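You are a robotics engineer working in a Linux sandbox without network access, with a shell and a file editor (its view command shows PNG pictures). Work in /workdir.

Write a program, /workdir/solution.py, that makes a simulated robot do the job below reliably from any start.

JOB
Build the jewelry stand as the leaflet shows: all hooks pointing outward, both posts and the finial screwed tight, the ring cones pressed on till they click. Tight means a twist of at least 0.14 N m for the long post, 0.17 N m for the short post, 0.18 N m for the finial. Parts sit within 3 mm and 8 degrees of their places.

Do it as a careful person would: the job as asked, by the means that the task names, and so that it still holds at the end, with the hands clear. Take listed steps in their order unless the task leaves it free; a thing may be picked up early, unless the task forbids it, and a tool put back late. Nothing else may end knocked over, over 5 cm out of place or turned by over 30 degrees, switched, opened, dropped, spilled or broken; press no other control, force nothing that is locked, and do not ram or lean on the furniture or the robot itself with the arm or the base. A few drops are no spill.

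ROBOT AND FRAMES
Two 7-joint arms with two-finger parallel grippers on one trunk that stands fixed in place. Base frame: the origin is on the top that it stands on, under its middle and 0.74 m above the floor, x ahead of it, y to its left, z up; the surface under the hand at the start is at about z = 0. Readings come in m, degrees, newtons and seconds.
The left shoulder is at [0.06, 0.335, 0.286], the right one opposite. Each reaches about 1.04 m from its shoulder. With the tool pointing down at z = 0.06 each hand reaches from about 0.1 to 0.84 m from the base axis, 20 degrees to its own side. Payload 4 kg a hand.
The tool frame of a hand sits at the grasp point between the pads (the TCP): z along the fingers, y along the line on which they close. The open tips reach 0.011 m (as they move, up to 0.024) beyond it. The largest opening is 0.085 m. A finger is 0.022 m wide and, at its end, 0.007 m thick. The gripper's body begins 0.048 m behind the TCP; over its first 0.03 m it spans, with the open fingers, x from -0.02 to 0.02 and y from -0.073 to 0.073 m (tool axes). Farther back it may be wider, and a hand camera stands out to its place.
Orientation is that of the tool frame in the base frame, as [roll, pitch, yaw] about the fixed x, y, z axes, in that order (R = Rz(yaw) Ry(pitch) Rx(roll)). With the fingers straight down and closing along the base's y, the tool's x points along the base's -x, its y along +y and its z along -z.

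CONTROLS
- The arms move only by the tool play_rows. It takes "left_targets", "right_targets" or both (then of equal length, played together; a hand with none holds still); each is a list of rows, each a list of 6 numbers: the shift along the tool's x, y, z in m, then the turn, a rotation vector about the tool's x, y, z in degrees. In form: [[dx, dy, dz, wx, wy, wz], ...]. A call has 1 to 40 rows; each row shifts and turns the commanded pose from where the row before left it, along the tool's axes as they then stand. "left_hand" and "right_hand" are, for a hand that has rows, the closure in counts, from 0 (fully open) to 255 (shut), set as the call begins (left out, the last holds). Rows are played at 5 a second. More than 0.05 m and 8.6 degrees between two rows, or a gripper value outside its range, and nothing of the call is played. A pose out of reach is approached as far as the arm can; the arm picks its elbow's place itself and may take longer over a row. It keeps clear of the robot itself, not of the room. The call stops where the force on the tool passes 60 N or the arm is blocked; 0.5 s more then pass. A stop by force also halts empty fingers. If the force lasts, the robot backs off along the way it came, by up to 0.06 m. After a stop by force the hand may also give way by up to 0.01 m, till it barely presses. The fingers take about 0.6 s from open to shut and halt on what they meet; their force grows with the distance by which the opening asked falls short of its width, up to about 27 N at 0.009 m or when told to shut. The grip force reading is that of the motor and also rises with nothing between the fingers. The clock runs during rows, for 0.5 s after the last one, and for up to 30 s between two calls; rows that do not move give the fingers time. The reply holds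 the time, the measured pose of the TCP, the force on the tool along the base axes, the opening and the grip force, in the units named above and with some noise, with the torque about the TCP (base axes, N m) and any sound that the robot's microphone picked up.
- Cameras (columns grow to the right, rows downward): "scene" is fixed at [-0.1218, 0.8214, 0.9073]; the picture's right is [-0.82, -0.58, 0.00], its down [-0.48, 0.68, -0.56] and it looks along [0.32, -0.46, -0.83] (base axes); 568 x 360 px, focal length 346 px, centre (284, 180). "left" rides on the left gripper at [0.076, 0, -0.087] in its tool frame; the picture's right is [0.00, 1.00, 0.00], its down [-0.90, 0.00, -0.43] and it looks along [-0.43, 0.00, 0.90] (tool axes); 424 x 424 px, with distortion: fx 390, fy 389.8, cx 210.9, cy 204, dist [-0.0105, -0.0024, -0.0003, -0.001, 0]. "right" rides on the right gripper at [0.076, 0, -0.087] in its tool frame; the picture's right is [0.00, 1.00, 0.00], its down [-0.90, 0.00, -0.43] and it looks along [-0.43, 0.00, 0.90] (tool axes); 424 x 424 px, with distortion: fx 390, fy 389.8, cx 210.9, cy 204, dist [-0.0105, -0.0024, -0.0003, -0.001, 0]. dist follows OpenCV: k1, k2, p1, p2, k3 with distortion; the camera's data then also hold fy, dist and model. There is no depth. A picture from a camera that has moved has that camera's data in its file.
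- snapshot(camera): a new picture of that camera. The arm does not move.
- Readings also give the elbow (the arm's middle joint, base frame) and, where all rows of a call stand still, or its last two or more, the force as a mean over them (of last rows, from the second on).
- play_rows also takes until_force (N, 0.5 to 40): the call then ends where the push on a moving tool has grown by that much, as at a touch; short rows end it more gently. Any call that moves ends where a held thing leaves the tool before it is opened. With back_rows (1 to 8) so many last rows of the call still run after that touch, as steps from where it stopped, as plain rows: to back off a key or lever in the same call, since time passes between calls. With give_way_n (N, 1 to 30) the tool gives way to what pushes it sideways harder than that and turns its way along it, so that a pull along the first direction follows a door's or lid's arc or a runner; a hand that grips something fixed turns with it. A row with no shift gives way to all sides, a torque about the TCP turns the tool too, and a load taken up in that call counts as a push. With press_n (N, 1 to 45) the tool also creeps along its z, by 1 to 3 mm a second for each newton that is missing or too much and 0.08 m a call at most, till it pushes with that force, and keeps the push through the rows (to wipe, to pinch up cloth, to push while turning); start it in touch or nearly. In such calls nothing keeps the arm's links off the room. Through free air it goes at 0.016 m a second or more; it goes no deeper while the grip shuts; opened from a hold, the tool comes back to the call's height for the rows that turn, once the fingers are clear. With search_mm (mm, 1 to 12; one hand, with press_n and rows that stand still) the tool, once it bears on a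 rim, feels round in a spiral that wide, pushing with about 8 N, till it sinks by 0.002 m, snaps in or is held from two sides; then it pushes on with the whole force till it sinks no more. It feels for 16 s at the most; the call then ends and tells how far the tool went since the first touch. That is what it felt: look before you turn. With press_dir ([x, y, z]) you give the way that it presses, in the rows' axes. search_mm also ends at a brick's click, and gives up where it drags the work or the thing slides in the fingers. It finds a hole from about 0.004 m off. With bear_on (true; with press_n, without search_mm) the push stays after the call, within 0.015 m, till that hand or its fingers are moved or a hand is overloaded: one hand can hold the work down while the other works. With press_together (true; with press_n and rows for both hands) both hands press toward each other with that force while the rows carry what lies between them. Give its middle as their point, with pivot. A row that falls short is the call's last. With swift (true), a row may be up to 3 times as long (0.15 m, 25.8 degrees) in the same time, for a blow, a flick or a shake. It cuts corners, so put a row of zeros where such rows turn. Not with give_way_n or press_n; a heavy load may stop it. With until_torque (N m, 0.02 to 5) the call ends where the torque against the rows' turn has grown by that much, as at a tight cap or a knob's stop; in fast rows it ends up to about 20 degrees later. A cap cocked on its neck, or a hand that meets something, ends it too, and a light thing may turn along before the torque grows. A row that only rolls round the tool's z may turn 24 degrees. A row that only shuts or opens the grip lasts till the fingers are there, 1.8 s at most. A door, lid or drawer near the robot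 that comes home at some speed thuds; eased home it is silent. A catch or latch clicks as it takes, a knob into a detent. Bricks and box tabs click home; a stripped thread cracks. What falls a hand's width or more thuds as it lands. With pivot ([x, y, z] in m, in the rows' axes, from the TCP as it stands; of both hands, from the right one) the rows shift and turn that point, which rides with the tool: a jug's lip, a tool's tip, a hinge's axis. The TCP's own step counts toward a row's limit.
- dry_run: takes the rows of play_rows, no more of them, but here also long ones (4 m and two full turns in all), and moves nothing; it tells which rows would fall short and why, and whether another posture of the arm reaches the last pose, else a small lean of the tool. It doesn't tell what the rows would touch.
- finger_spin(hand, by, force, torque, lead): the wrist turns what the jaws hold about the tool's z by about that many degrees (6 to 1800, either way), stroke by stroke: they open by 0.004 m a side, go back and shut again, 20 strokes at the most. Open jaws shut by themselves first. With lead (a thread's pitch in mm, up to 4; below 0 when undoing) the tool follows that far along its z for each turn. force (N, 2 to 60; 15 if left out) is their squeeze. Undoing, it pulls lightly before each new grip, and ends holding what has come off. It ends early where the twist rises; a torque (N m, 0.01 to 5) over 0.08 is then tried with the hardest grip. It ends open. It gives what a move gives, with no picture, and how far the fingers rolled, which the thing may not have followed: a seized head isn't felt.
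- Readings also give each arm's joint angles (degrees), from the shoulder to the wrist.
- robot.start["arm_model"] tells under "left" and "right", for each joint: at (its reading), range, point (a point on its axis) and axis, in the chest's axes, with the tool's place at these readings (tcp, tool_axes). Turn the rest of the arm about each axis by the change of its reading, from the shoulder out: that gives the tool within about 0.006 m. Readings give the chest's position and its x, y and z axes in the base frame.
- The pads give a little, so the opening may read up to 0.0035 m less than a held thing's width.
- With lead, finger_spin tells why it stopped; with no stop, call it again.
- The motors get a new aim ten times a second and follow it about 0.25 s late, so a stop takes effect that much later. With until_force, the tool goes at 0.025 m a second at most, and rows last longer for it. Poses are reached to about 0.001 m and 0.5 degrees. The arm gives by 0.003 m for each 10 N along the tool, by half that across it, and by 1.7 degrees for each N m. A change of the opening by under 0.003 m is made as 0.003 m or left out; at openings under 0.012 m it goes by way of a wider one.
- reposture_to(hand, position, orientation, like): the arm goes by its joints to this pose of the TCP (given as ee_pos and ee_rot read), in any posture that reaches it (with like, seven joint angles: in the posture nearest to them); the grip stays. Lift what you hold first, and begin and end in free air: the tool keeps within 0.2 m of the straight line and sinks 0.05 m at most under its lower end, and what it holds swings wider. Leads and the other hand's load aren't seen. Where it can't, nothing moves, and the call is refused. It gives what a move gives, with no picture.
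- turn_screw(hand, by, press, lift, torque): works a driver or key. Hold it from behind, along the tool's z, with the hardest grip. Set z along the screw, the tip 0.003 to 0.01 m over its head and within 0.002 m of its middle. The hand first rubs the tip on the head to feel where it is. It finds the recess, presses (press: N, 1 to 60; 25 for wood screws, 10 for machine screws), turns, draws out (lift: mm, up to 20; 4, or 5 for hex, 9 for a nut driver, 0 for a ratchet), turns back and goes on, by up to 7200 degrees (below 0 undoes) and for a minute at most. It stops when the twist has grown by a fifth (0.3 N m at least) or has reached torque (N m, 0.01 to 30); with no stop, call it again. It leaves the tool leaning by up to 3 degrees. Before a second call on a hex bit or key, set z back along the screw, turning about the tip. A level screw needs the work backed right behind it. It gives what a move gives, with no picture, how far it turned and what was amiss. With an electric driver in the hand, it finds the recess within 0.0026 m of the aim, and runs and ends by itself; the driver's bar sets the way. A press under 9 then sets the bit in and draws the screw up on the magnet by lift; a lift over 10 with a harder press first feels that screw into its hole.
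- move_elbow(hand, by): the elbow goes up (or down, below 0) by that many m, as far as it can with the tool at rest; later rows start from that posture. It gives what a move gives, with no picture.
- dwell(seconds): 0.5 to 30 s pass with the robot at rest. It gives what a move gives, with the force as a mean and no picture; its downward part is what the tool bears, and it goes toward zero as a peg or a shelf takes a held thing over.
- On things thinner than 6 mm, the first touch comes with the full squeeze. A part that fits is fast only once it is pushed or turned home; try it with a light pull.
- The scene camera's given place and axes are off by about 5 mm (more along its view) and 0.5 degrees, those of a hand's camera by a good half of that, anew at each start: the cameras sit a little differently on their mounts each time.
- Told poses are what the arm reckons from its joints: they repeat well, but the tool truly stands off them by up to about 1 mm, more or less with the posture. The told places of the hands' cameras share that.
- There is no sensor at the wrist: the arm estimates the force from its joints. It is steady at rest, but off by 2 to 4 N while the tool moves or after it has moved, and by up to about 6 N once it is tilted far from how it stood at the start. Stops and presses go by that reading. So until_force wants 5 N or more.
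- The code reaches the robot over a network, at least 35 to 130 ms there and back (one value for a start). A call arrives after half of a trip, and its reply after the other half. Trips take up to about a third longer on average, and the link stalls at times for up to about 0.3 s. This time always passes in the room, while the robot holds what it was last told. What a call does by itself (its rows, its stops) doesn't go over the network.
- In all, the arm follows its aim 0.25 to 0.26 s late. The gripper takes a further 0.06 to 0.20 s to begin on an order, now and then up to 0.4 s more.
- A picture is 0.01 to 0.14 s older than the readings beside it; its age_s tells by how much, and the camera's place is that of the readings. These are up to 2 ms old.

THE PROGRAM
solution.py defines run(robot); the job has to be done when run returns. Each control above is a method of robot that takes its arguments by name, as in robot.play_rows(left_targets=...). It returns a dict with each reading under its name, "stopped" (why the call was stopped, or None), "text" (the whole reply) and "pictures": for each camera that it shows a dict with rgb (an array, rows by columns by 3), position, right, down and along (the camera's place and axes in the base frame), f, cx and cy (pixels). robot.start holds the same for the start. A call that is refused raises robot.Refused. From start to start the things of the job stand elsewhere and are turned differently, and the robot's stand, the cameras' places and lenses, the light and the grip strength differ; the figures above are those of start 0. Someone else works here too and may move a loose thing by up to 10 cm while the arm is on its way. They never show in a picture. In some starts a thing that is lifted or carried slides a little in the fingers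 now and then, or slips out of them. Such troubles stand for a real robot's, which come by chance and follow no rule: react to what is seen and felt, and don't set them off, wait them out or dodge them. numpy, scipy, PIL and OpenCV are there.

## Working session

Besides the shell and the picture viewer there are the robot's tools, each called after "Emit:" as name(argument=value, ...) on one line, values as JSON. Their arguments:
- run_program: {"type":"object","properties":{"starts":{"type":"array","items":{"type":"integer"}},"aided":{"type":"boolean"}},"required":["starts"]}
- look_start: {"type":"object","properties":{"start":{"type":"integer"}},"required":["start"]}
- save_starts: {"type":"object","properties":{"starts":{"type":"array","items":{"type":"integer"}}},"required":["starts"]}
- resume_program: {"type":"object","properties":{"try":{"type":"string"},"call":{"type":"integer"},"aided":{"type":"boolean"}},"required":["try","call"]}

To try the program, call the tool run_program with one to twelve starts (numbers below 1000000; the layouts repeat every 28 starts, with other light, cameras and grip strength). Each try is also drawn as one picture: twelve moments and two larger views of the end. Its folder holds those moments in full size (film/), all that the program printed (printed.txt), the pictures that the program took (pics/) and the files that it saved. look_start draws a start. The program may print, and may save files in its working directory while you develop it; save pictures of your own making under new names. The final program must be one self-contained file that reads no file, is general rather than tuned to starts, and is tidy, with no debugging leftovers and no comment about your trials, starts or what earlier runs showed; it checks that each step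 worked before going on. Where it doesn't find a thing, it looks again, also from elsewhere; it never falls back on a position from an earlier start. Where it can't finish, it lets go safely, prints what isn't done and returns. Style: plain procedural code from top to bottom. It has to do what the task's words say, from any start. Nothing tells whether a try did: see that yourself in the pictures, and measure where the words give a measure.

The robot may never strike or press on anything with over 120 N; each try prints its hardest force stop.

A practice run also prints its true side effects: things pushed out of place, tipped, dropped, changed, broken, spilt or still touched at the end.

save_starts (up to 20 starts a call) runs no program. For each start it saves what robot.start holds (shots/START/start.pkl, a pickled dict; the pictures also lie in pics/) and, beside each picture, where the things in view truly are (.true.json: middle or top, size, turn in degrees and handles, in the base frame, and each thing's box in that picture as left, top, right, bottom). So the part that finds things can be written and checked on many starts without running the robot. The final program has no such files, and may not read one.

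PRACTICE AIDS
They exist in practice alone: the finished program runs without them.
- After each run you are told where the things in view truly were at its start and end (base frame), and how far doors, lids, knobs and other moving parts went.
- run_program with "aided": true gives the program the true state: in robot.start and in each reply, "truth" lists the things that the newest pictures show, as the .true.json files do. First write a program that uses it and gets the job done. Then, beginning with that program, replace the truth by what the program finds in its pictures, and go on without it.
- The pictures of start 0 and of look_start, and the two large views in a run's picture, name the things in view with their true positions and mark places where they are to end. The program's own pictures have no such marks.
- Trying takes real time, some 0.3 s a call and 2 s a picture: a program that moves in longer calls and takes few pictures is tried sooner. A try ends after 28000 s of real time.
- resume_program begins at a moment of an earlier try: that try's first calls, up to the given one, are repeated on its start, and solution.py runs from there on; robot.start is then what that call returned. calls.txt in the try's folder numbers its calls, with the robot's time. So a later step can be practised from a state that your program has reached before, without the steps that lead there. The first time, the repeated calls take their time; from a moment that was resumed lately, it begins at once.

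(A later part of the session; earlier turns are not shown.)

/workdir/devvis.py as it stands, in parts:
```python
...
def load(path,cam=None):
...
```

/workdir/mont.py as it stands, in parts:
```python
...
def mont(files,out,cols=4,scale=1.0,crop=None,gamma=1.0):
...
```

View /workdir/tmp/a.png

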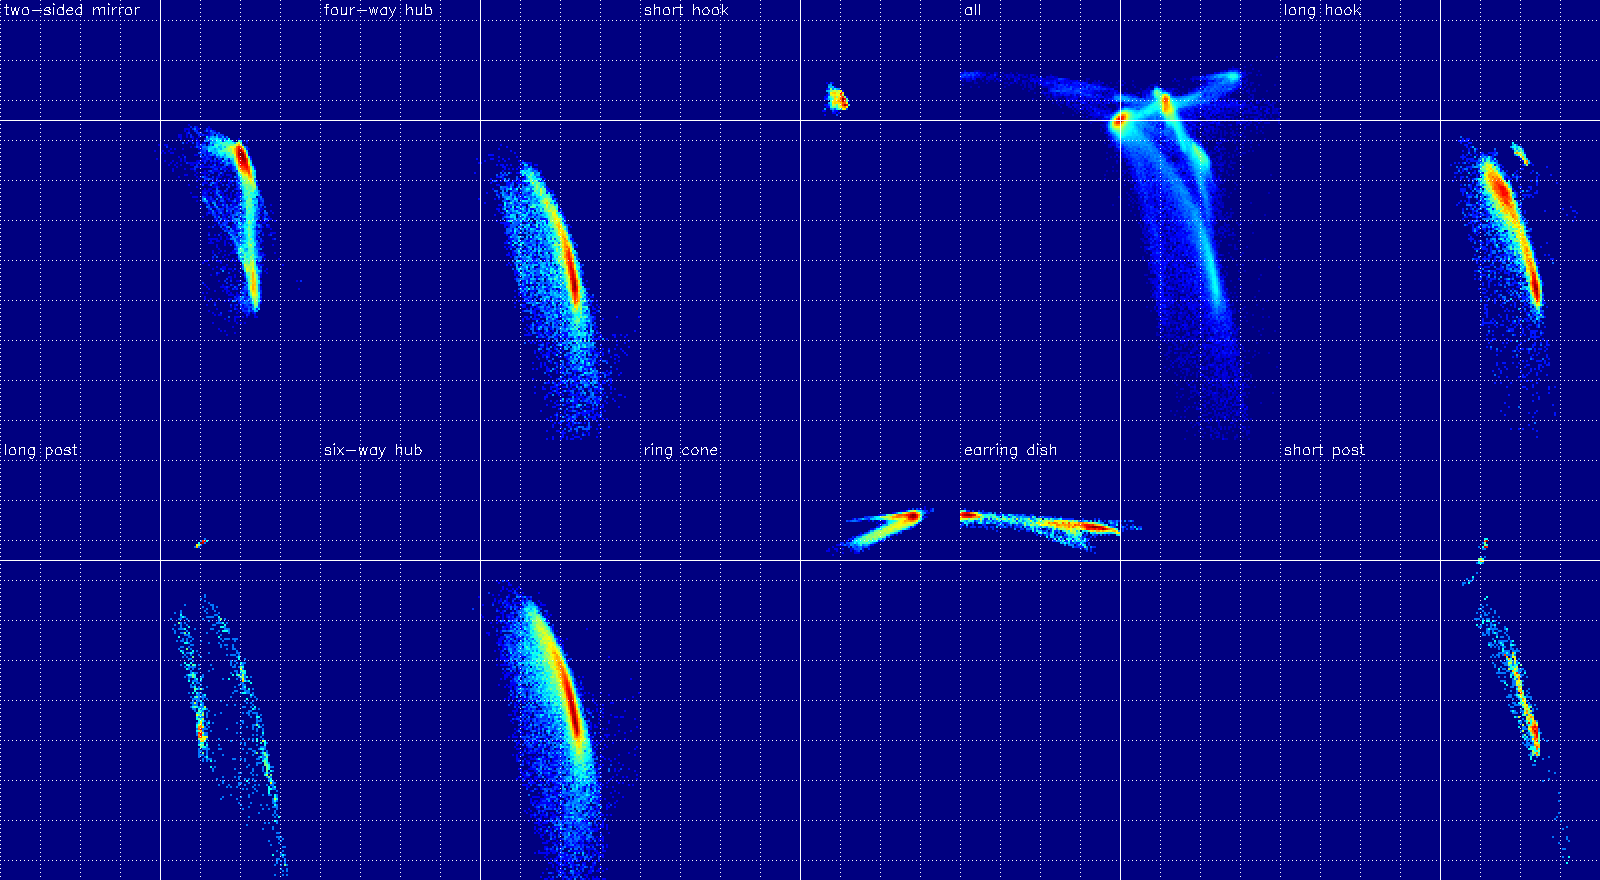

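```bash
cd /workdir && ls -la . src runs tmp && cat src/a_base.py src/dev_motion.py
```

```text
.:
total 92
drwxr-xr-x  8 agent agent 4096 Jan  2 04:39 .
drwxr-xr-x 22 root  root  4096 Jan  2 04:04 ..
-rw-r--r--  1 agent agent 1605 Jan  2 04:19 base0.py
-rw-r--r--  1 agent agent 7099 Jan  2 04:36 devvis.py
-rw-r--r--  1 agent agent  836 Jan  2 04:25 mont.py
drwxr-xr-x  2 agent agent 4096 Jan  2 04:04 pics
drwxr-xr-x 10 agent agent 4096 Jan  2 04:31 runs
drwxr-xr-x 30 agent agent 4096 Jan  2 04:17 shots
-rw-r--r--  1 agent agent 7428 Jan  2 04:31 solution.py
drwxr-xr-x  2 agent agent 4096 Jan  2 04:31 src
drwxr-xr-x  3 agent agent 4096 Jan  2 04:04 start0
-rw-r--r--  1 agent agent 1304 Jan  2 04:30 t1.py
-rw-r--r--  1 agent agent  669 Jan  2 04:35 t2.py
-rw-r--r--  1 agent agent  701 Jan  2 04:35 t3.py
-rw-r--r--  1 agent agent 2267 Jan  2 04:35 t4.py
-rw-r--r--  1 agent agent 3005 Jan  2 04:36 t5.py
-rw-r--r--  1 agent agent 1957 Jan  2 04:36 t6.py
-rw-r--r--  1 agent agent  798 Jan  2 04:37 t7.py
-rw-r--r--  1 agent agent 1372 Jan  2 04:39 t8.py
drwxr-xr-x  2 agent agent 4096 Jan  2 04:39 tmp
-rw-r--r--  1 agent agent  259 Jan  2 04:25 truth.py

runs:
total 40
drwxr-xr-x 10 agent agent 4096 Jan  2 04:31 .
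drwxr-xr-x  8 agent agent 4096 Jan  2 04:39 ..
drwxr-xr-x  3 agent agent 4096 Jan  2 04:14 002_start1
drwxr-xr-x  4 agent agent 4096 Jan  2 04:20 004_start0
drwxr-xr-x  4 agent agent 4096 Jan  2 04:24 005_start0
drwxr-xr-x  4 agent agent 4096 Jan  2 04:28 006_start0
drwxr-xr-x  4 agent agent 4096 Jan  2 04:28 006_start4
drwxr-xr-x  4 agent agent 4096 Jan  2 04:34 007_start11
drwxr-xr-x  4 agent agent 4096 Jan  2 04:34 007_start22
drwxr-xr-x  4 agent agent 4096 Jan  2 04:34 007_start6

src:
total 16
drwxr-xr-x 2 agent agent 4096 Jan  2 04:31 .
drwxr-xr-x 8 agent agent 4096 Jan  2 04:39 ..
-rw-r--r-- 1 agent agent 3331 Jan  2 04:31 a_base.py
-rw-r--r-- 1 agent agent 2988 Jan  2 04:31 dev_motion.py

tmp:
total 16452
drwxr-xr-x 2 agent agent    4096 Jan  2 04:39 .
drwxr-xr-x 8 agent agent    4096 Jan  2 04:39 ..
-rw-r--r-- 1 agent agent  212832 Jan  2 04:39 a.png
-rw-r--r-- 1 agent agent 3673458 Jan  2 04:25 b.png
-rw-r--r-- 1 agent agent     457 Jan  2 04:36 c0.pkl
-rw-r--r-- 1 agent agent     877 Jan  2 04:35 cal.pkl
-rw-r--r-- 1 agent agent    1170 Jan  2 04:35 cal2.pkl
-rw-r--r-- 1 agent agent 4857470 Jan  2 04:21 sc.png
-rw-r--r-- 1 agent agent 3786665 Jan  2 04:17 sc0.png
-rw-r--r-- 1 agent agent 3750241 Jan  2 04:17 sc1.png
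-rw-r--r-- 1 agent agent  539981 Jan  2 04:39 x.pkl
import cv2
import numpy as np
from scipy.spatial.transform import Rotation

HANDS = ("left", "right")
OTHER = {"left": "right", "right": "left"}
SHOULDER = {"left": np.array([0.06, 0.33, 0.286]), "right": np.array([0.06, -0.33, 0.286])}
JOINT_SIGN = {"left": np.array([-1, 1, 1, 1, 1, 1, 1]), "right": np.array([1, 1, -1, 1, -1, 1, -1])}
UPPER_ARM, FOREARM, WRIST_TO_TCP = 0.4208, 0.3144, 0.3095
STILL = [0.0] * 6

state = {}


# ---------------------------------------------------------------- poses

def shift(x=0.0, y=0.0, z=0.0):
    pose = np.eye(4)
    pose[:3, 3] = x, y, z
    return pose


def turn(axis, degrees):
    i, j = {"x": (1, 2), "y": (2, 0), "z": (0, 1)}[axis]
    cos, sin = np.cos(np.radians(degrees)), np.sin(np.radians(degrees))
    pose = np.eye(4)
    pose[i, i], pose[i, j], pose[j, i], pose[j, j] = cos, -sin, sin, cos
    return pose


def make_pose(position, axes):
    pose = np.eye(4)
    pose[:3, :3], pose[:3, 3] = axes, position
    return pose


def inverse(pose):
    return make_pose(-pose[:3, :3].T @ pose[:3, 3], pose[:3, :3].T)


def apply(pose, points):
    return np.asarray(points) @ pose[:3, :3].T + pose[:3, 3]


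def twist_pose(twist):
    return make_pose(twist[:3], Rotation.from_rotvec(twist[3:]).as_matrix())


def gap(a, b):
    """Distance in metres and angle in degrees between two poses."""
    cos = (np.trace(a[:3, :3].T @ b[:3, :3]) - 1) / 2
    return np.linalg.norm(a[:3, 3] - b[:3, 3]), np.degrees(np.arccos(np.clip(cos, -1, 1)))


def heading(vector):
    return np.degrees(np.arctan2(vector[1], vector[0]))


def wrap(degrees, period=360):
    return (degrees + period / 2) % period - period / 2


# ---------------------------------------------------------------- arm kinematics

def arm_chain(hand, joints):
    """Elbow, wrist and tool pose for joint angles that are all counted about +z and +y."""
    upper = shift(*SHOULDER[hand]) @ turn("z", joints[0]) @ turn("y", joints[1]) @ shift(z=UPPER_ARM)
    lower = upper @ turn("z", joints[2]) @ turn("y", joints[3]) @ shift(z=FOREARM)
    tool = lower @ turn("z", joints[4]) @ turn("y", joints[5]) @ turn("z", joints[6] + 180) @ shift(z=WRIST_TO_TCP)
    return upper[:3, 3], lower[:3, 3], tool


def postures(hand, tool, room=12):
    """Elbow-up joint angles that reach a tool pose with some room to the wrist's limits."""
    reach = tool[:3, 3] - WRIST_TO_TCP * tool[:3, 2] - SHOULDER[hand]
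    span = np.linalg.norm(reach)
    if not 0.252 < span < 0.727:
        return []
    bend = np.degrees(np.arccos((span ** 2 - UPPER_ARM ** 2 - FOREARM ** 2) / (2 * UPPER_ARM * FOREARM)))
    rise = np.degrees(np.arccos((span ** 2 + UPPER_ARM ** 2 - FOREARM ** 2) / (2 * UPPER_ARM * span)))
    swing, lean = heading(reach), np.degrees(np.arccos(reach[2] / span)) - rise
    wrist = (turn("y", -lean - bend) @ turn("z", -swing) @ tool @ turn("z", 180))[:3, :3]
    roll, pitch, spin = heading(wrist[:2, 2]), np.degrees(np.arccos(np.clip(wrist[2, 2], -1, 1))), heading(wrist[2, :2] * [-1, 1])
    found = []
    for ends in ((roll, pitch, spin), (wrap(roll + 180), -pitch, wrap(spin + 180))):
        if abs(ends[0]) < 175 - room and abs(ends[1]) < 117 - room / 2 and abs(ends[2]) < 175 - room:
            found.append(np.array([swing, lean, 0, bend, *ends]))
    return sorted(found, key=lambda joints: abs(joints[4]))
import pickle,time
LOG=[]
def tool_pose(hand):
    r=state['reading']
    return make_pose(r[hand+'_ee_pos'],Rotation.from_euler('xyz',r[hand+'_ee_rot'],degrees=True).as_matrix())
def joints_of(hand): return np.array(state['reading'][hand+'_joint angles'])*JOINT_SIGN[hand]
def note(r):
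    state['reading']=r
    for h in HANDS:
        d,a=gap(state['aim'][h],tool_pose(h))
        if d>0.0025 or a>0.8: state['aim'][h]=tool_pose(h)
    return r
def rows_through(start,poses,step=0.045,angle=8):
    rows=[]
    for goal in poses:
        d,a=gap(start,goal); n=int(max(1,np.ceil(d/step),np.ceil(a/angle)))
        sp=Rotation.from_matrix(start[:3,:3].T@goal[:3,:3]).as_rotvec()/n
        ax=start[:3,:3]
        for _ in range(n):
            rows.append([float(v) for v in (*(ax.T@(goal[:3,3]-start[:3,3])/n),*np.degrees(sp))]); ax=ax@Rotation.from_rotvec(sp).as_matrix()
        start=goal
    return rows
def move(hand,poses,step=0.045,angle=8,**kw):
    if not isinstance(poses,list):poses=[poses]
    rows=rows_through(state['aim'][hand],poses,step,angle)
    state['aim'][hand]=poses[-1]
    for i in range(0,len(rows),40):
        r=state['robot'].play_rows(**{hand+'_targets':rows[i:i+40]},**kw)
        if r['stopped']:break
    return note(r)
def jaws(hand,w):
    return note(state['robot'].play_rows(**{hand+'_targets':[STILL],hand+'_hand':int(np.clip(255-w/0.085*255,0,255))}))
def repost(hand,T,q):
    r=state['robot'].reposture_to(hand=hand,position=[float(v) for v in T[:3,3]],orientation=[float(v) for v in Rotation.from_matrix(T[:3,:3]).as_euler('xyz',degrees=True)],like=[float(v) for v in q*JOINT_SIGN[hand]])
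    state['aim'][hand]=T
    return note(r)
def travel(hand,T,zsafe=0.25,q=None):
    q0=joints_of(hand)
    if q is None:
        qs=postures(hand,T)
        if not qs: print('no posture');return None
        q=min(qs,key=lambda x:np.abs(x-q0).max())
    A=state['aim'][hand]
    n=int(np.abs(q-q0).max()/7)+2
    path=[arm_chain(hand,q0+(q-q0)*i/n)[2] for i in range(1,n)]
    for P in path:P[2,3]=max(P[2,3],zsafe)
    up=A.copy();up[2,3]=max(A[2,3],zsafe); ov=T.copy();ov[2,3]=max(T[2,3],zsafe)
    r=move(hand,[up]+path+[ov,T]) 
    print('travel',hand,r['time'],r['stopped'],np.round(gap(T,tool_pose(hand)),4),np.round(q),np.round(joints_of(hand)-q))
    return r
def begin(robot):
    state['robot']=robot;state['reading']=robot.start;state['aim']={h:tool_pose(h) for h in HANDS}
MOUNT=make_pose([0.076,0,-0.087],np.array([[0,1,0],[-0.9026,0,-0.4305],[-0.4305,0,0.9026]]).T)
def view_pose(target,dist,yaw,pitch):
    cam=shift(*target)@turn('z',yaw)@turn('y',-pitch)@make_pose([0,0,0],np.array([[0,1,0],[1,0,0],[0,0,-1.]]).T)@shift(z=-dist)
    return cam@inverse(MOUNT)
def snap(c,name):
    r=state['robot'].snapshot(camera=c)
    r['reading']={k:v for k,v in state['reading'].items() if k not in('pictures','text')}
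    pickle.dump(r,open(name+'.pkl','wb'))
    cv2.imwrite(name+'.png',np.array(r['pictures'][c]['rgb'])[...,::-1])
    return r
```

```bash
cd /workdir && cat devvis.py truth.py mont.py && cat shots/0/pics/000_scene.true.json | head -80
```

```text
exec(open('/workdir/src/a_base.py').read())
import pickle,glob
from scipy.optimize import least_squares
from mont import mont
np.set_printoptions(precision=4,suppress=True,linewidth=160)
def box(x0,x1,y0,y1,z0,z1): return np.array([[x,y,z] for x in (x0,x1) for y in (y0,y1) for z in (z0,z1)])/1000
def lathe(*prof,at=(0,0),n=24):
    a=np.arange(n)*2*np.pi/n
    return np.vstack([np.c_[at[0]+r*np.cos(a),at[1]+r*np.sin(a),np.full(n,z)] for z,r in prof])/1000
def wire(p,q,r,n=8):
    d=np.array([q[0]-p[0],0,q[1]-p[1]],float);L=np.linalg.norm(d)
    return apply(shift(p[0]/1000,0,p[1]/1000)@turn('y',np.degrees(np.arctan2(d[0],d[2]))),lathe((0,r),(L,r),n=n))
def load(path,cam=None):
    r=pickle.load(open(path,'rb'));h=list(r['pictures'])[0];p=r['pictures'][h]
    K=np.array([[p['f'],0,p['cx']],[0,p['fy'],p['cy']],[0,0,1]])
    rgb=cv2.undistort(np.array(p['rgb']),K,np.array(p['dist'])).astype(np.float32)
    ax=Rotation.from_matrix(np.array([p['right'],p['down'],p['along']]).T).as_matrix()
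    v=dict(rgb=rgb,K=K,told=make_pose(p['position'],ax),hand=h,path=path)
    v['cam']=v['told']@(np.eye(4) if cam is None else cam[h])
    if 'reading' in r:
        g=r['reading'];v['tool']=make_pose(g[h+'_ee_pos'],Rotation.from_euler('xyz',g[h+'_ee_rot'],degrees=True).as_matrix());v['w']=g[h+'_gripper_width']
    s=cv2.GaussianBlur(rgb,(0,0),0.7)+3
    ch=np.log(s[...,[0,2]]/s[...,1:2]);g=(ch[...,0]<-0.12)&(ch[...,0]>-0.35)&(s[...,1]>30)
    v['ch']=ch-np.median(ch[g],0);v['lum']=s[...,1]/np.median(s[...,1][g])
    return v
def project(v,P,cam=None):
    q=apply(inverse(v['cam'] if cam is None else cam),P)
    return q[:,:2]/q[:,2:]*[v['K'][0,0],v['K'][1,1]]+v['K'][:2,2]
def ramp(x,a,b): return np.clip((x-a)/(b-a),0,1).astype(np.float32)
def prob(v,k):
    a,b=v['ch'][...,0],v['ch'][...,1]
    if k=='brass': return ramp(b,-0.1,-0.45)
    if k=='white': return ramp(a,0.04,0.16)*ramp(b,-0.2,-0.05)
    if k=='any': return ramp(np.hypot(a,b),0.05,0.2)
    if k=='dark': return ramp(v['lum'],1.1,0.7)
def sample(img,uv): return cv2.remap(img,uv[...,0].astype(np.float32),uv[...,1].astype(np.float32),cv2.INTER_LINEAR,borderMode=cv2.BORDER_REPLICATE)
def outline(solids,v,cam=None,spacing=2.5,hide=()):
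    mask=np.zeros((424*2,424*2),np.uint8);out=[];off=0
    for s in hide: cv2.fillConvexPoly(mask,np.round((cv2.convexHull(project(v,s,cam).astype(np.float32))*2+.5)*16).astype(np.int32),1,shift=4)
    for s in solids:
        f=project(v,s,cam);a=cv2.convexHull(f.astype(np.float32),returnPoints=False).ravel();b=np.roll(a,-1)
        cv2.fillConvexPoly(mask,np.round((f[a]*2+.5)*16).astype(np.int32),1,shift=4)
        e=f[b]-f[a];L=np.linalg.norm(e,axis=1)+1e-9;c=np.r_[0,np.cumsum(L)]
        u=np.arange(spacing/2,c[-1],spacing);i=np.searchsorted(c,u)-1;t=(u-c[i])/L[i]
        out.append(np.c_[a[i]+off,b[i]+off,t,e[i,1]/L[i],-e[i,0]/L[i]]);off+=len(s)
    o=np.vstack(out);V=np.vstack(solids);a,b,t,n=o[:,0].astype(int),o[:,1].astype(int),o[:,2:3],o[:,3:]
    uv=project(v,V[a]*(1-t)+V[b]*t,cam);ok=((uv>5)&(uv<418)).all(1)
    for d in (1.5,3):
        p=np.clip(np.round((uv+d*n)*2+.5).astype(int),0,847);ok&=mask[p[:,1],p[:,0]]==0
    return a[ok],b[ok],t[ok],n[ok],uv[ok]
def edges(v,pr,uv,n,reach):
    s=np.arange(-reach-3,reach+3.01,0.5);P=uv[:,None]+s[None,:,None]*n[:,None]
    p=sample(pr,P);c=np.cumsum(np.c_[np.zeros(len(p)),p],1)
    k=np.arange(6,len(s)-6);sc=((c[:,k]-c[:,k-5])-(c[:,k+6]-c[:,k+1]))/5
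    j=np.argmax(sc*(1-0.3*(s[k]/reach)**2),1);d=s[k][j];w=sc[np.arange(len(j)),j]
    s2=np.arange(-3,3.01,0.5);col=sample(v['rgb'],uv[:,None]+(d[:,None]+s2)[...,None]*n[:,None])
    dc=col[:,:3].mean(1)-col[:,-3:].mean(1);g=np.maximum(np.einsum('nsc,nc->ns',col[:,:-2]-col[:,2:],dc),0)**2+1e-9
    return d+(g*s2[1:-1]).sum(1)/g.sum(1),np.where(w>0.25,1.,0)
def adjust(x0,sights,prior,reaches=(12,8,5,3,2,2),verbose=True):
    """sights: list of (view, colour, solids(x), cam(x), hide(x))"""
    x=np.array(x0,float);x0=x.copy();prior=np.array(prior,float)
    for R in reaches:
        D=[]
        for v,k,sf,cf,hf in sights:
            a,b,t,n,uv=outline(sf(x),v,cf(x),hide=hf(x) if hf else ())
            if len(a)==0: D.append(None);continue
            d,w=edges(v,prob(v,k),uv,n,R);m=w>0;D.append((a[m],b[m],t[m],n[m],(uv+d[:,None]*n)[m]))
        def res(x,parts=False):
            o=[]
            for (v,k,sf,cf,hf),d in zip(sights,D):
                if d is None or len(d[0])==0: o.append(np.zeros(0));continue
                a,b,t,n,e=d;V=np.vstack(sf(x));o.append(((project(v,V[a]*(1-t)+V[b]*t,cf(x))-e)*n).sum(1))
            return o if parts else np.concatenate(o)
        for it in range(3):
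            r=res(x);J=np.array([(res(x+np.eye(len(x))[i]*prior[i]*1e-3)-r)/1e-3 for i in range(len(x))]).T
            w=1/(1+(r/max(0.5,R/4))**2)
            x=x+prior*np.linalg.solve(J.T@(J*w[:,None])+np.eye(len(x))*2,-J.T@(w*r)-2*(x-x0)/prior)
    if verbose: print('res',[ (round(float(np.median(np.abs(o))),2)) if len(o) else None for o in res(x,True)])
    return x
def show(sights,x,out,zoom=3,size=140,cols=4):
    ims=[];byv={}
    for s in sights: byv.setdefault(id(s[0]),[]).append(s)
    for ss in byv.values():
        v=ss[0][0];uv=np.vstack([outline(sf(x),v,cf(x),spacing=2)[4] for v,k,sf,cf,hf in ss])
        if not len(uv):continue
        o=np.clip(((uv.min(0)+uv.max(0))/2-size/2).astype(int),0,424-size)
        im=cv2.resize((255*(v['rgb'][o[1]:o[1]+size,o[0]:o[0]+size,::-1]/255)**.7).astype(np.uint8),None,fx=zoom,fy=zoom,interpolation=cv2.INTER_CUBIC)
        for p in ((uv-o+.5)*zoom-.5).round().astype(int): cv2.circle(im,tuple(map(int,p)),0,(0,0,255),1)
        ims.append(im)
    if out: mont(ims,out,cols)
    return ims
def tipz(w): return 10.3+np.sqrt(57.5**2-(w/2-5.6)**2)-44
def pads(W):
    r,hw,dw,th=5.3,11.05,0.1,6.45
    a=np.radians([0,22,45,68,90]);t=tipz(W)
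    xz=[(s*(hw-r+r*np.cos(b)),t-r+r*np.sin(b)) for s in(1,-1) for b in a]+[(hw,t-37),(-hw,t-37)]
    return [np.array([[x,sg*y,z] for x,z in xz for y in (W/2+dw,W/2+dw+th)])/1000 for sg in(1,-1)]
def backs(W):
    t=tipz(W)
    return [box(-8,9,sg*(W/2+5),sg*(W/2+14),t-40,t-5) for sg in(1,-1)]+[box(-14,14,sg*(W/2+2),sg*(W/2+30),t-70,t-36) for sg in(1,-1)]
_p=prob
def prob(v,k):
    if k=='finger': return ramp(v['ch'][...,0],0.04,0.16)*ramp(v['ch'][...,1],-0.3,-0.1)*ramp(v['lum'],1.7,1.3)
    if k=='pink': return ramp(v['ch'][...,0],0.15,0.4)*ramp(v['ch'][...,1],-0.05,0.05)
    if k=='teal': return ramp(v['ch'][...,0],-0.03,-0.2)
    if k=='wood': return ramp(v['ch'][...,0],0.1,0.35)
    if k=='gold': return ramp(v['ch'][...,1],-0.35,-0.6)
    return _p(v,k)
MN=pickle.load(open('/workdir/tmp/cal2.pkl','rb'))[1]
def calib(V):
    h=V[0]['hand'];S=[]
    for v in V:
        T=v['told']@inverse(MN[h]);W=v.get('w',0.0853)*1000
        S.append((v,'finger',lambda x,T=T,W=W:[apply(T,p) for p in pads(W)],lambda x,v=v:v['told']@twist_pose(x),lambda x,T=T,W=W:[apply(T,p) for p in backs(W)]))
    x=adjust(np.zeros(6),S,[.004]*3+[.003]*3,reaches=(20,14,8,4,3,2),verbose=False)
    print(h,x[:3]*1000,np.degrees(x[3:]));return twist_pose(x)
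import json,pickle,numpy as np
def truth(s):
    T={}
    for c in ['scene','left','right']:
        for t in json.load(open(f'/workdir/shots/{s}/pics/000_{c}.true.json'))['things']:
            T[(t['name'],tuple(t['centre']))]=t
    return list(T.values())
import sys,cv2,numpy as np,os
def mont(files,out,cols=4,scale=1.0,crop=None,gamma=1.0):
    ims=[]
    for f in files:
        im=cv2.imread(f) if isinstance(f,str) else f
        if crop: im=im[crop[1]:crop[3],crop[0]:crop[2]]
        im=cv2.resize(im,None,fx=scale,fy=scale,interpolation=cv2.INTER_CUBIC if scale>=1 else cv2.INTER_AREA)
        if gamma!=1: im=(255*(im/255.)**gamma).astype(np.uint8)
        im=im.copy()
        if isinstance(f,str): cv2.putText(im,os.path.basename(f)[:-4],(3,14),0,0.5,(0,255,255),1)
        ims.append(im)
    h=max(i.shape[0] for i in ims);w=max(i.shape[1] for i in ims)
    ims=[np.pad(i,((0,h-i.shape[0]),(0,w-i.shape[1]),(0,0))) for i in ims]
    while len(ims)%cols: ims.append(np.zeros_like(ims[0]))
    cv2.imwrite(out,np.vstack([np.hstack(ims[i:i+cols]) for i in range(0,len(ims),cols)]))
{"time_s": 0.0, "things": [{"name": "marble slab", "centre": [0.29, 0.25, 0.016], "size": [0.3, 0.14, 0.032], "yaw": -90.0, "tilt": 0, "foot_top_z": [0.0, 0.032], "box": [237, 120, 317, 200]}, {"name": "earring dish", "centre": [0.132, 0.675, 0.013], "size": [0.054, 0.054, 0.026], "yaw": -169.0, "tilt": 0, "foot_top_z": [0.0, 0.026], "box": [226, 278, 248, 301]}, {"name": "two-sided mirror", "centre": [0.369, 0.499, 0.041], "size": [0.064, 0.008, 0.082], "yaw": -87.0, "tilt": 0, "foot_top_z": [0.0, 0.082], "box": [203, 181, 220, 202]}, {"name": "six-way hub", "centre": [0.46, 0.276, 0.013], "size": [0.095, 0.09, 0.026], "yaw": -48.0, "tilt": 0, "foot_top_z": [0.0, 0.026], "box": [224, 128, 251, 152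]}, {"name": "long hook", "centre": [0.39, -0.033, 0.007], "size": [0.066, 0.014, 0.037], "yaw": -126.0, "tilt": 90, "foot_top_z": [0.0, 0.014], "box": [296, 94, 314, 102]}, {"name": "long hook", "centre": [0.508, 0.093, 0.007], "size": [0.066, 0.014, 0.037], "yaw": 133.0, "tilt": 90, "foot_top_z": [0.0, 0.014], "box": [255, 96, 264, 109]}, {"name": "long hook", "centre": [0.411, -0.163, 0.007], "size": [0.066, 0.014, 0.037], "yaw": 1.0, "tilt": 90, "foot_top_z": [0.0, 0.014]}, {"name": "four-way hub", "centre": [0.47, 0.625, 0.013], "size": [0.095, 0.095, 0.026], "yaw": 163.0, "tilt": 0, "foot_top_z": [0.0, 0.026], "box": [144, 198, 176, 225]}, {"name": "short hook", "centre": [0.338, 0.62, 0.007], "size": [0.046, 0.014, 0.037], "yaw": 101.0, "tilt": 90, "foot_top_z": [0.0, 0.014], "box": [184, 224, 203, 238]}, {"name": "short hook", "centre": [0.231, 0.755, 0.007], "size": [0.046, 0.014, 0.037], "yaw": 95.0, "tilt": 90, "foot_top_z": [0.0, 0.014], "box": [177, 284, 198, 300]}, {"name": "short hook", "centre": [0.244, 0.452, 0.007], "size": [0.046, 0.014, 0.037], "yaw": -80.0, "tilt": 90, "foot_top_z": [0.0, 0.014], "box": [248, 204, 265, 216]}, {"name": "short hook", "centre": [0.591, 0.5, 0.007], "size": [0.046, 0.014, 0.037], "yaw": -21.0, "tilt": 90, "foot_top_z": [0.0, 0.014], "box": [159, 158, 169, 172]}, {"name": "ring cone", "centre": [0.243, 0.037, 0.008], "size": [0.024, 0.024, 0.058], "yaw": -134.0, "tilt": 101, "foot_top_z": [-0.009, 0.025]}, {"name": "ring cone", "centre": [0.163, 0.281, 0.008], "size": [0.024, 0.024, 0.058], "yaw": 9.0, "tilt": 101, "foot_top_z": [-0.009, 0.026], "box": [301, 178, 319, 186]}, {"name": "ring cone", "centre": [0.115, -0.003, 0.008], "size": [0.024, 0.024, 0.058], "yaw": -116.0, "tilt": 100, "foot_top_z": [-0.011, 0.027], "box":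 [362, 128, 369, 140]}, {"name": "long post", "centre": [0.472, 0.167, 0.054], "size": [0.025, 0.025, 0.108], "yaw": -111.0, "tilt": 0, "foot_top_z": [0.0, 0.108], "box": [250, 97, 258, 123]}]}
```

View /workdir/start0/pics/000_scene.png

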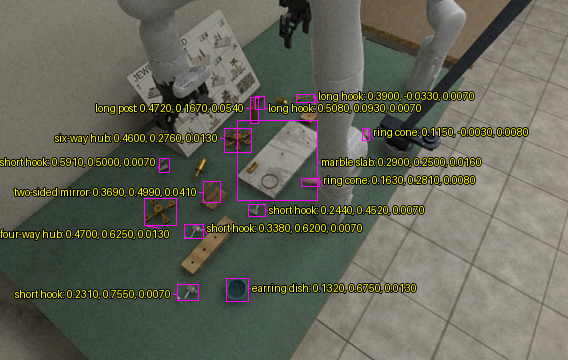

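```bash
cd /workdir && ls runs/005_start0 runs/007_start6 runs/004_start0 runs/006_start0 && cat solution.py | tail -40 && python -c "
import pickle
r=pickle.load(open('shots/0/start.pkl','rb'))
print(r.keys()); print({k:(v if k not in ('pictures','arm_model','text') else '...') for k,v in r.items()})
print({k:(v if k!='rgb' else 0) for k,v in r['pictures']['scene'].items()})
"
```

```text
runs/004_start0:
all.pkl
all.png
calls.txt
film
film.png
l0.pkl
l0.png
l1.pkl
l1.png
l10.pkl
l10.png
l11.pkl
l11.png
l2.pkl
l2.png
l3.pkl
l3.png
l4.pkl
l4.png
l5.pkl
l5.png
l6.pkl
l6.png
l7.pkl
l7.png
l8.pkl
l8.png
l9.pkl
l9.png
pics
printed.txt
solution.py

runs/005_start0:
calls.txt
cone_0.pkl
cone_0.png
cone_1.pkl
cone_1.png
cone_2.pkl
cone_2.png
dish_0.pkl
dish_0.png
dish_1.pkl
dish_1.png
film
film.png
finial_0.pkl
finial_0.png
finial_1.pkl
finial_1.png
finial_2.pkl
finial_2.png
hub4_0.pkl
hub4_0.png
hub4_1.pkl
hub4_1.png
hub4_2.pkl
hub4_2.png
hub6_0.pkl
hub6_0.png
hub6_1.pkl
hub6_1.png
lhook_0.pkl
lhook_0.png
lhook_1.pkl
lhook_1.png
lhook_2.pkl
lhook_2.png
lpost_0.pkl
lpost_0.png
lpost_1.pkl
lpost_1.png
mirror_0.pkl
mirror_0.png
mirror_1.pkl
mirror_1.png
mirror_2.pkl
mirror_2.png
pegs_0.pkl
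pegs_0.png
pegs_1.pkl
pegs_1.png
pegs_2.pkl
pegs_2.png
pics
printed.txt
shook_0.pkl
shook_0.png
shook_1.pkl
shook_1.png
shook_2.pkl
shook_2.png
slot_0.pkl
slot_0.png
slot_1.pkl
slot_1.png
solution.py
spost_0.pkl
spost_0.png
spost_1.pkl
spost_1.png
spost_2.pkl
spost_2.png
stud_0.pkl
stud_0.png
stud_1.pkl
stud_1.png

runs/006_start0:
calls.txt
film
film.png
pics
printed.txt
solution.py

runs/007_start6:
calls.txt
film
film.png
hand_0_20.pkl
hand_0_20.png
hand_0_85.pkl
hand_0_85.png
hand_90_20.pkl
hand_90_20.png
hand_90_85.pkl
hand_90_85.png
left_cal0.pkl
left_cal0.png
left_cal1.pkl
left_cal1.png
left_cal10.pkl
left_cal10.png
left_cal11.pkl
left_cal11.png
left_cal12.pkl
left_cal12.png
left_cal13.pkl
left_cal13.png
left_cal2.pkl
left_cal2.png
left_cal3.pkl
left_cal3.png
left_cal4.pkl
left_cal4.png
left_cal5.pkl
left_cal5.png
left_cal6.pkl
left_cal6.png
left_cal7.pkl
left_cal7.png
left_cal8.pkl
left_cal8.png
left_cal9.pkl
left_cal9.png
left_fin0.pkl
left_fin0.png
left_fin20.pkl
left_fin20.png
left_fin40.pkl
left_fin40.png
left_fin60.pkl
left_fin60.png
left_fin85.pkl
left_fin85.png
pics
printed.txt
right_cal0.pkl
right_cal0.png
right_cal1.pkl
right_cal1.png
right_cal10.pkl
right_cal10.png
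right_cal11.pkl
right_cal11.png
right_cal12.pkl
right_cal12.png
right_cal13.pkl
right_cal13.png
right_cal2.pkl
right_cal2.png
right_cal3.pkl
right_cal3.png
right_cal4.pkl
right_cal4.png
right_cal5.pkl
right_cal5.png
right_cal6.pkl
right_cal6.png
right_cal7.pkl
right_cal7.png
right_cal8.pkl
right_cal8.png
right_cal9.pkl
right_cal9.png
right_fin0.pkl
right_fin0.png
right_fin20.pkl
right_fin20.png
right_fin40.pkl
right_fin40.png
right_fin60.pkl
right_fin60.png
right_fin85.pkl
right_fin85.png
solution.py
    r=move(hand,[up]+path+[ov,T]) 
    print('travel',hand,r['time'],r['stopped'],np.round(gap(T,tool_pose(hand)),4),np.round(q),np.round(joints_of(hand)-q))
    return r
def begin(robot):
    state['robot']=robot;state['reading']=robot.start;state['aim']={h:tool_pose(h) for h in HANDS}
MOUNT=make_pose([0.076,0,-0.087],np.array([[0,1,0],[-0.9026,0,-0.4305],[-0.4305,0,0.9026]]).T)
def view_pose(target,dist,yaw,pitch):
    cam=shift(*target)@turn('z',yaw)@turn('y',-pitch)@make_pose([0,0,0],np.array([[0,1,0],[1,0,0],[0,0,-1.]]).T)@shift(z=-dist)
    return cam@inverse(MOUNT)
def snap(c,name):
    r=state['robot'].snapshot(camera=c)
    r['reading']={k:v for k,v in state['reading'].items() if k not in('pictures','text')}
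    pickle.dump(r,open(name+'.pkl','wb'))
    cv2.imwrite(name+'.png',np.array(r['pictures'][c]['rgb'])[...,::-1])
    return r
def run(robot):
    begin(robot)
    sl=np.array([t for t in robot.start['truth'] if t['name']=='marble slab'][0]['centre'])
    park={'left':shift(0.3,0.62,0.35)@turn('z',30)@turn('x',180),'right':shift(0.3,-0.6,0.35)@turn('z',-30)@turn('x',180)}
    for h in HANDS: travel(h,park[h])
    for h in HANDS:
        az=heading(sl-SHOULDER[h]);k=0
        for dy in (-150,-100,-50,0,50,100,150):
            for pitch,d in ((10,0.36),(40,0.3)):
                T=view_pose(sl,d,az+180+dy,pitch)
                if travel(h,T,0.15) is None: continue
                snap(h,f'{h}_cal{k}');k+=1
        T=view_pose(sl+[0,0,0.004],0.16,90,0)
        travel(h,T,0.15)
        for w in (0.085,0.06,0.04,0.02,0.0):
            jaws(h,w);snap(h,f'{h}_fin{int(w*1000)}')
        jaws(h,0.085)
        travel(h,park[h])
    A=shift(0.42,0.15,0.33)@turn('z',-90)@turn('x',180)
    travel('left',A)
    travel('right',view_pose([0.42,0.15,0.40],0.36,90,90),0.33)
    for yaw in (0,90):
        move('left',A@turn('z',-yaw))
        for w in (0.085,0.02):
            jaws('left',w);snap('right',f'hand_{yaw}_{int(w*1000)}')
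dict_keys(['stopped', 'text', 'time', 'left_ee_pos', 'left_ee_rot', 'left_ft_force', 'left_ft_torque', 'left_gripper_width', 'left_finger_force', 'left_joint angles', 'left_elbow', 'right_ee_pos', 'right_ee_rot', 'right_ft_force', 'right_ft_torque', 'right_gripper_width', 'right_finger_force', 'right_joint angles', 'right_elbow', 'chest position', 'chest axes', 'pictures', 'arm_model'])
{'stopped': None, 'text': '...', 'time': 0.0, 'left_ee_pos': [0.4043, 0.4797, 0.3052], 'left_ee_rot': [180.0, 0.1, 180.0], 'left_ft_force': [0.0, 0.0, 0.0], 'left_ft_torque': [0.0, 0.0, 0.0], 'left_gripper_width': 0.0853, 'left_finger_force': 0.1, 'left_joint angles': [3.0, 10.4, 32.2, 96.7, -5.8, 74.5, -149.7], 'left_elbow': [0.1389, 0.332, 0.6989], 'right_ee_pos': [0.3712, 0.059, 0.3122], 'right_ee_rot': [180.0, 0.0, -179.9], 'right_ft_force': [0.0, 0.0, 0.0], 'right_ft_torque': [0.0, 0.0, 0.0], 'right_gripper_width': 0.0853, 'right_finger_force': 0.0, 'right_joint angles': [51.0, 26.3, -0.2, 71.2, 0.1, 82.5, 128.8], 'right_elbow': [0.1821, -0.1881, 0.6631], 'chest position': [-0.0, 0.0, 0.2859], 'chest axes': [[1.0, 0.0004, 0.0], [-0.0004, 1.0, 0.0], [0.0, 0.0, 1.0]], 'pictures': '...', 'arm_model': '...'}
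{'position': array([-0.1218,  0.8214,  0.9073]), 'right': array([-0.816, -0.578,  0.   ]), 'down': array([-0.4786,  0.6756, -0.5608]), 'along': array([ 0.3242, -0.4577, -0.8279]), 'f': 346.5, 'cx': 284.0, 'cy': 180.0, 'age_s': 0.021, 'rgb': 0}
```

```bash
cd /workdir && python -c "
from mont import mont
d='runs/005_start0/'
mont([d+n+'.png' for n in 'cone_1 finial_1 hub4_1 hub6_1 lhook_1 shook_1 lpost_1 spost_1 mirror_1 slot_1 pegs_1 stud_1'.split()],'tmp/a.png',4,1.0,gamma=0.7)
mont(['runs/004_start0/l%d.png'%i for i in range(12)],'tmp/b.png',4,1.0,gamma=0.7)
"
```

```text
(no output)
```

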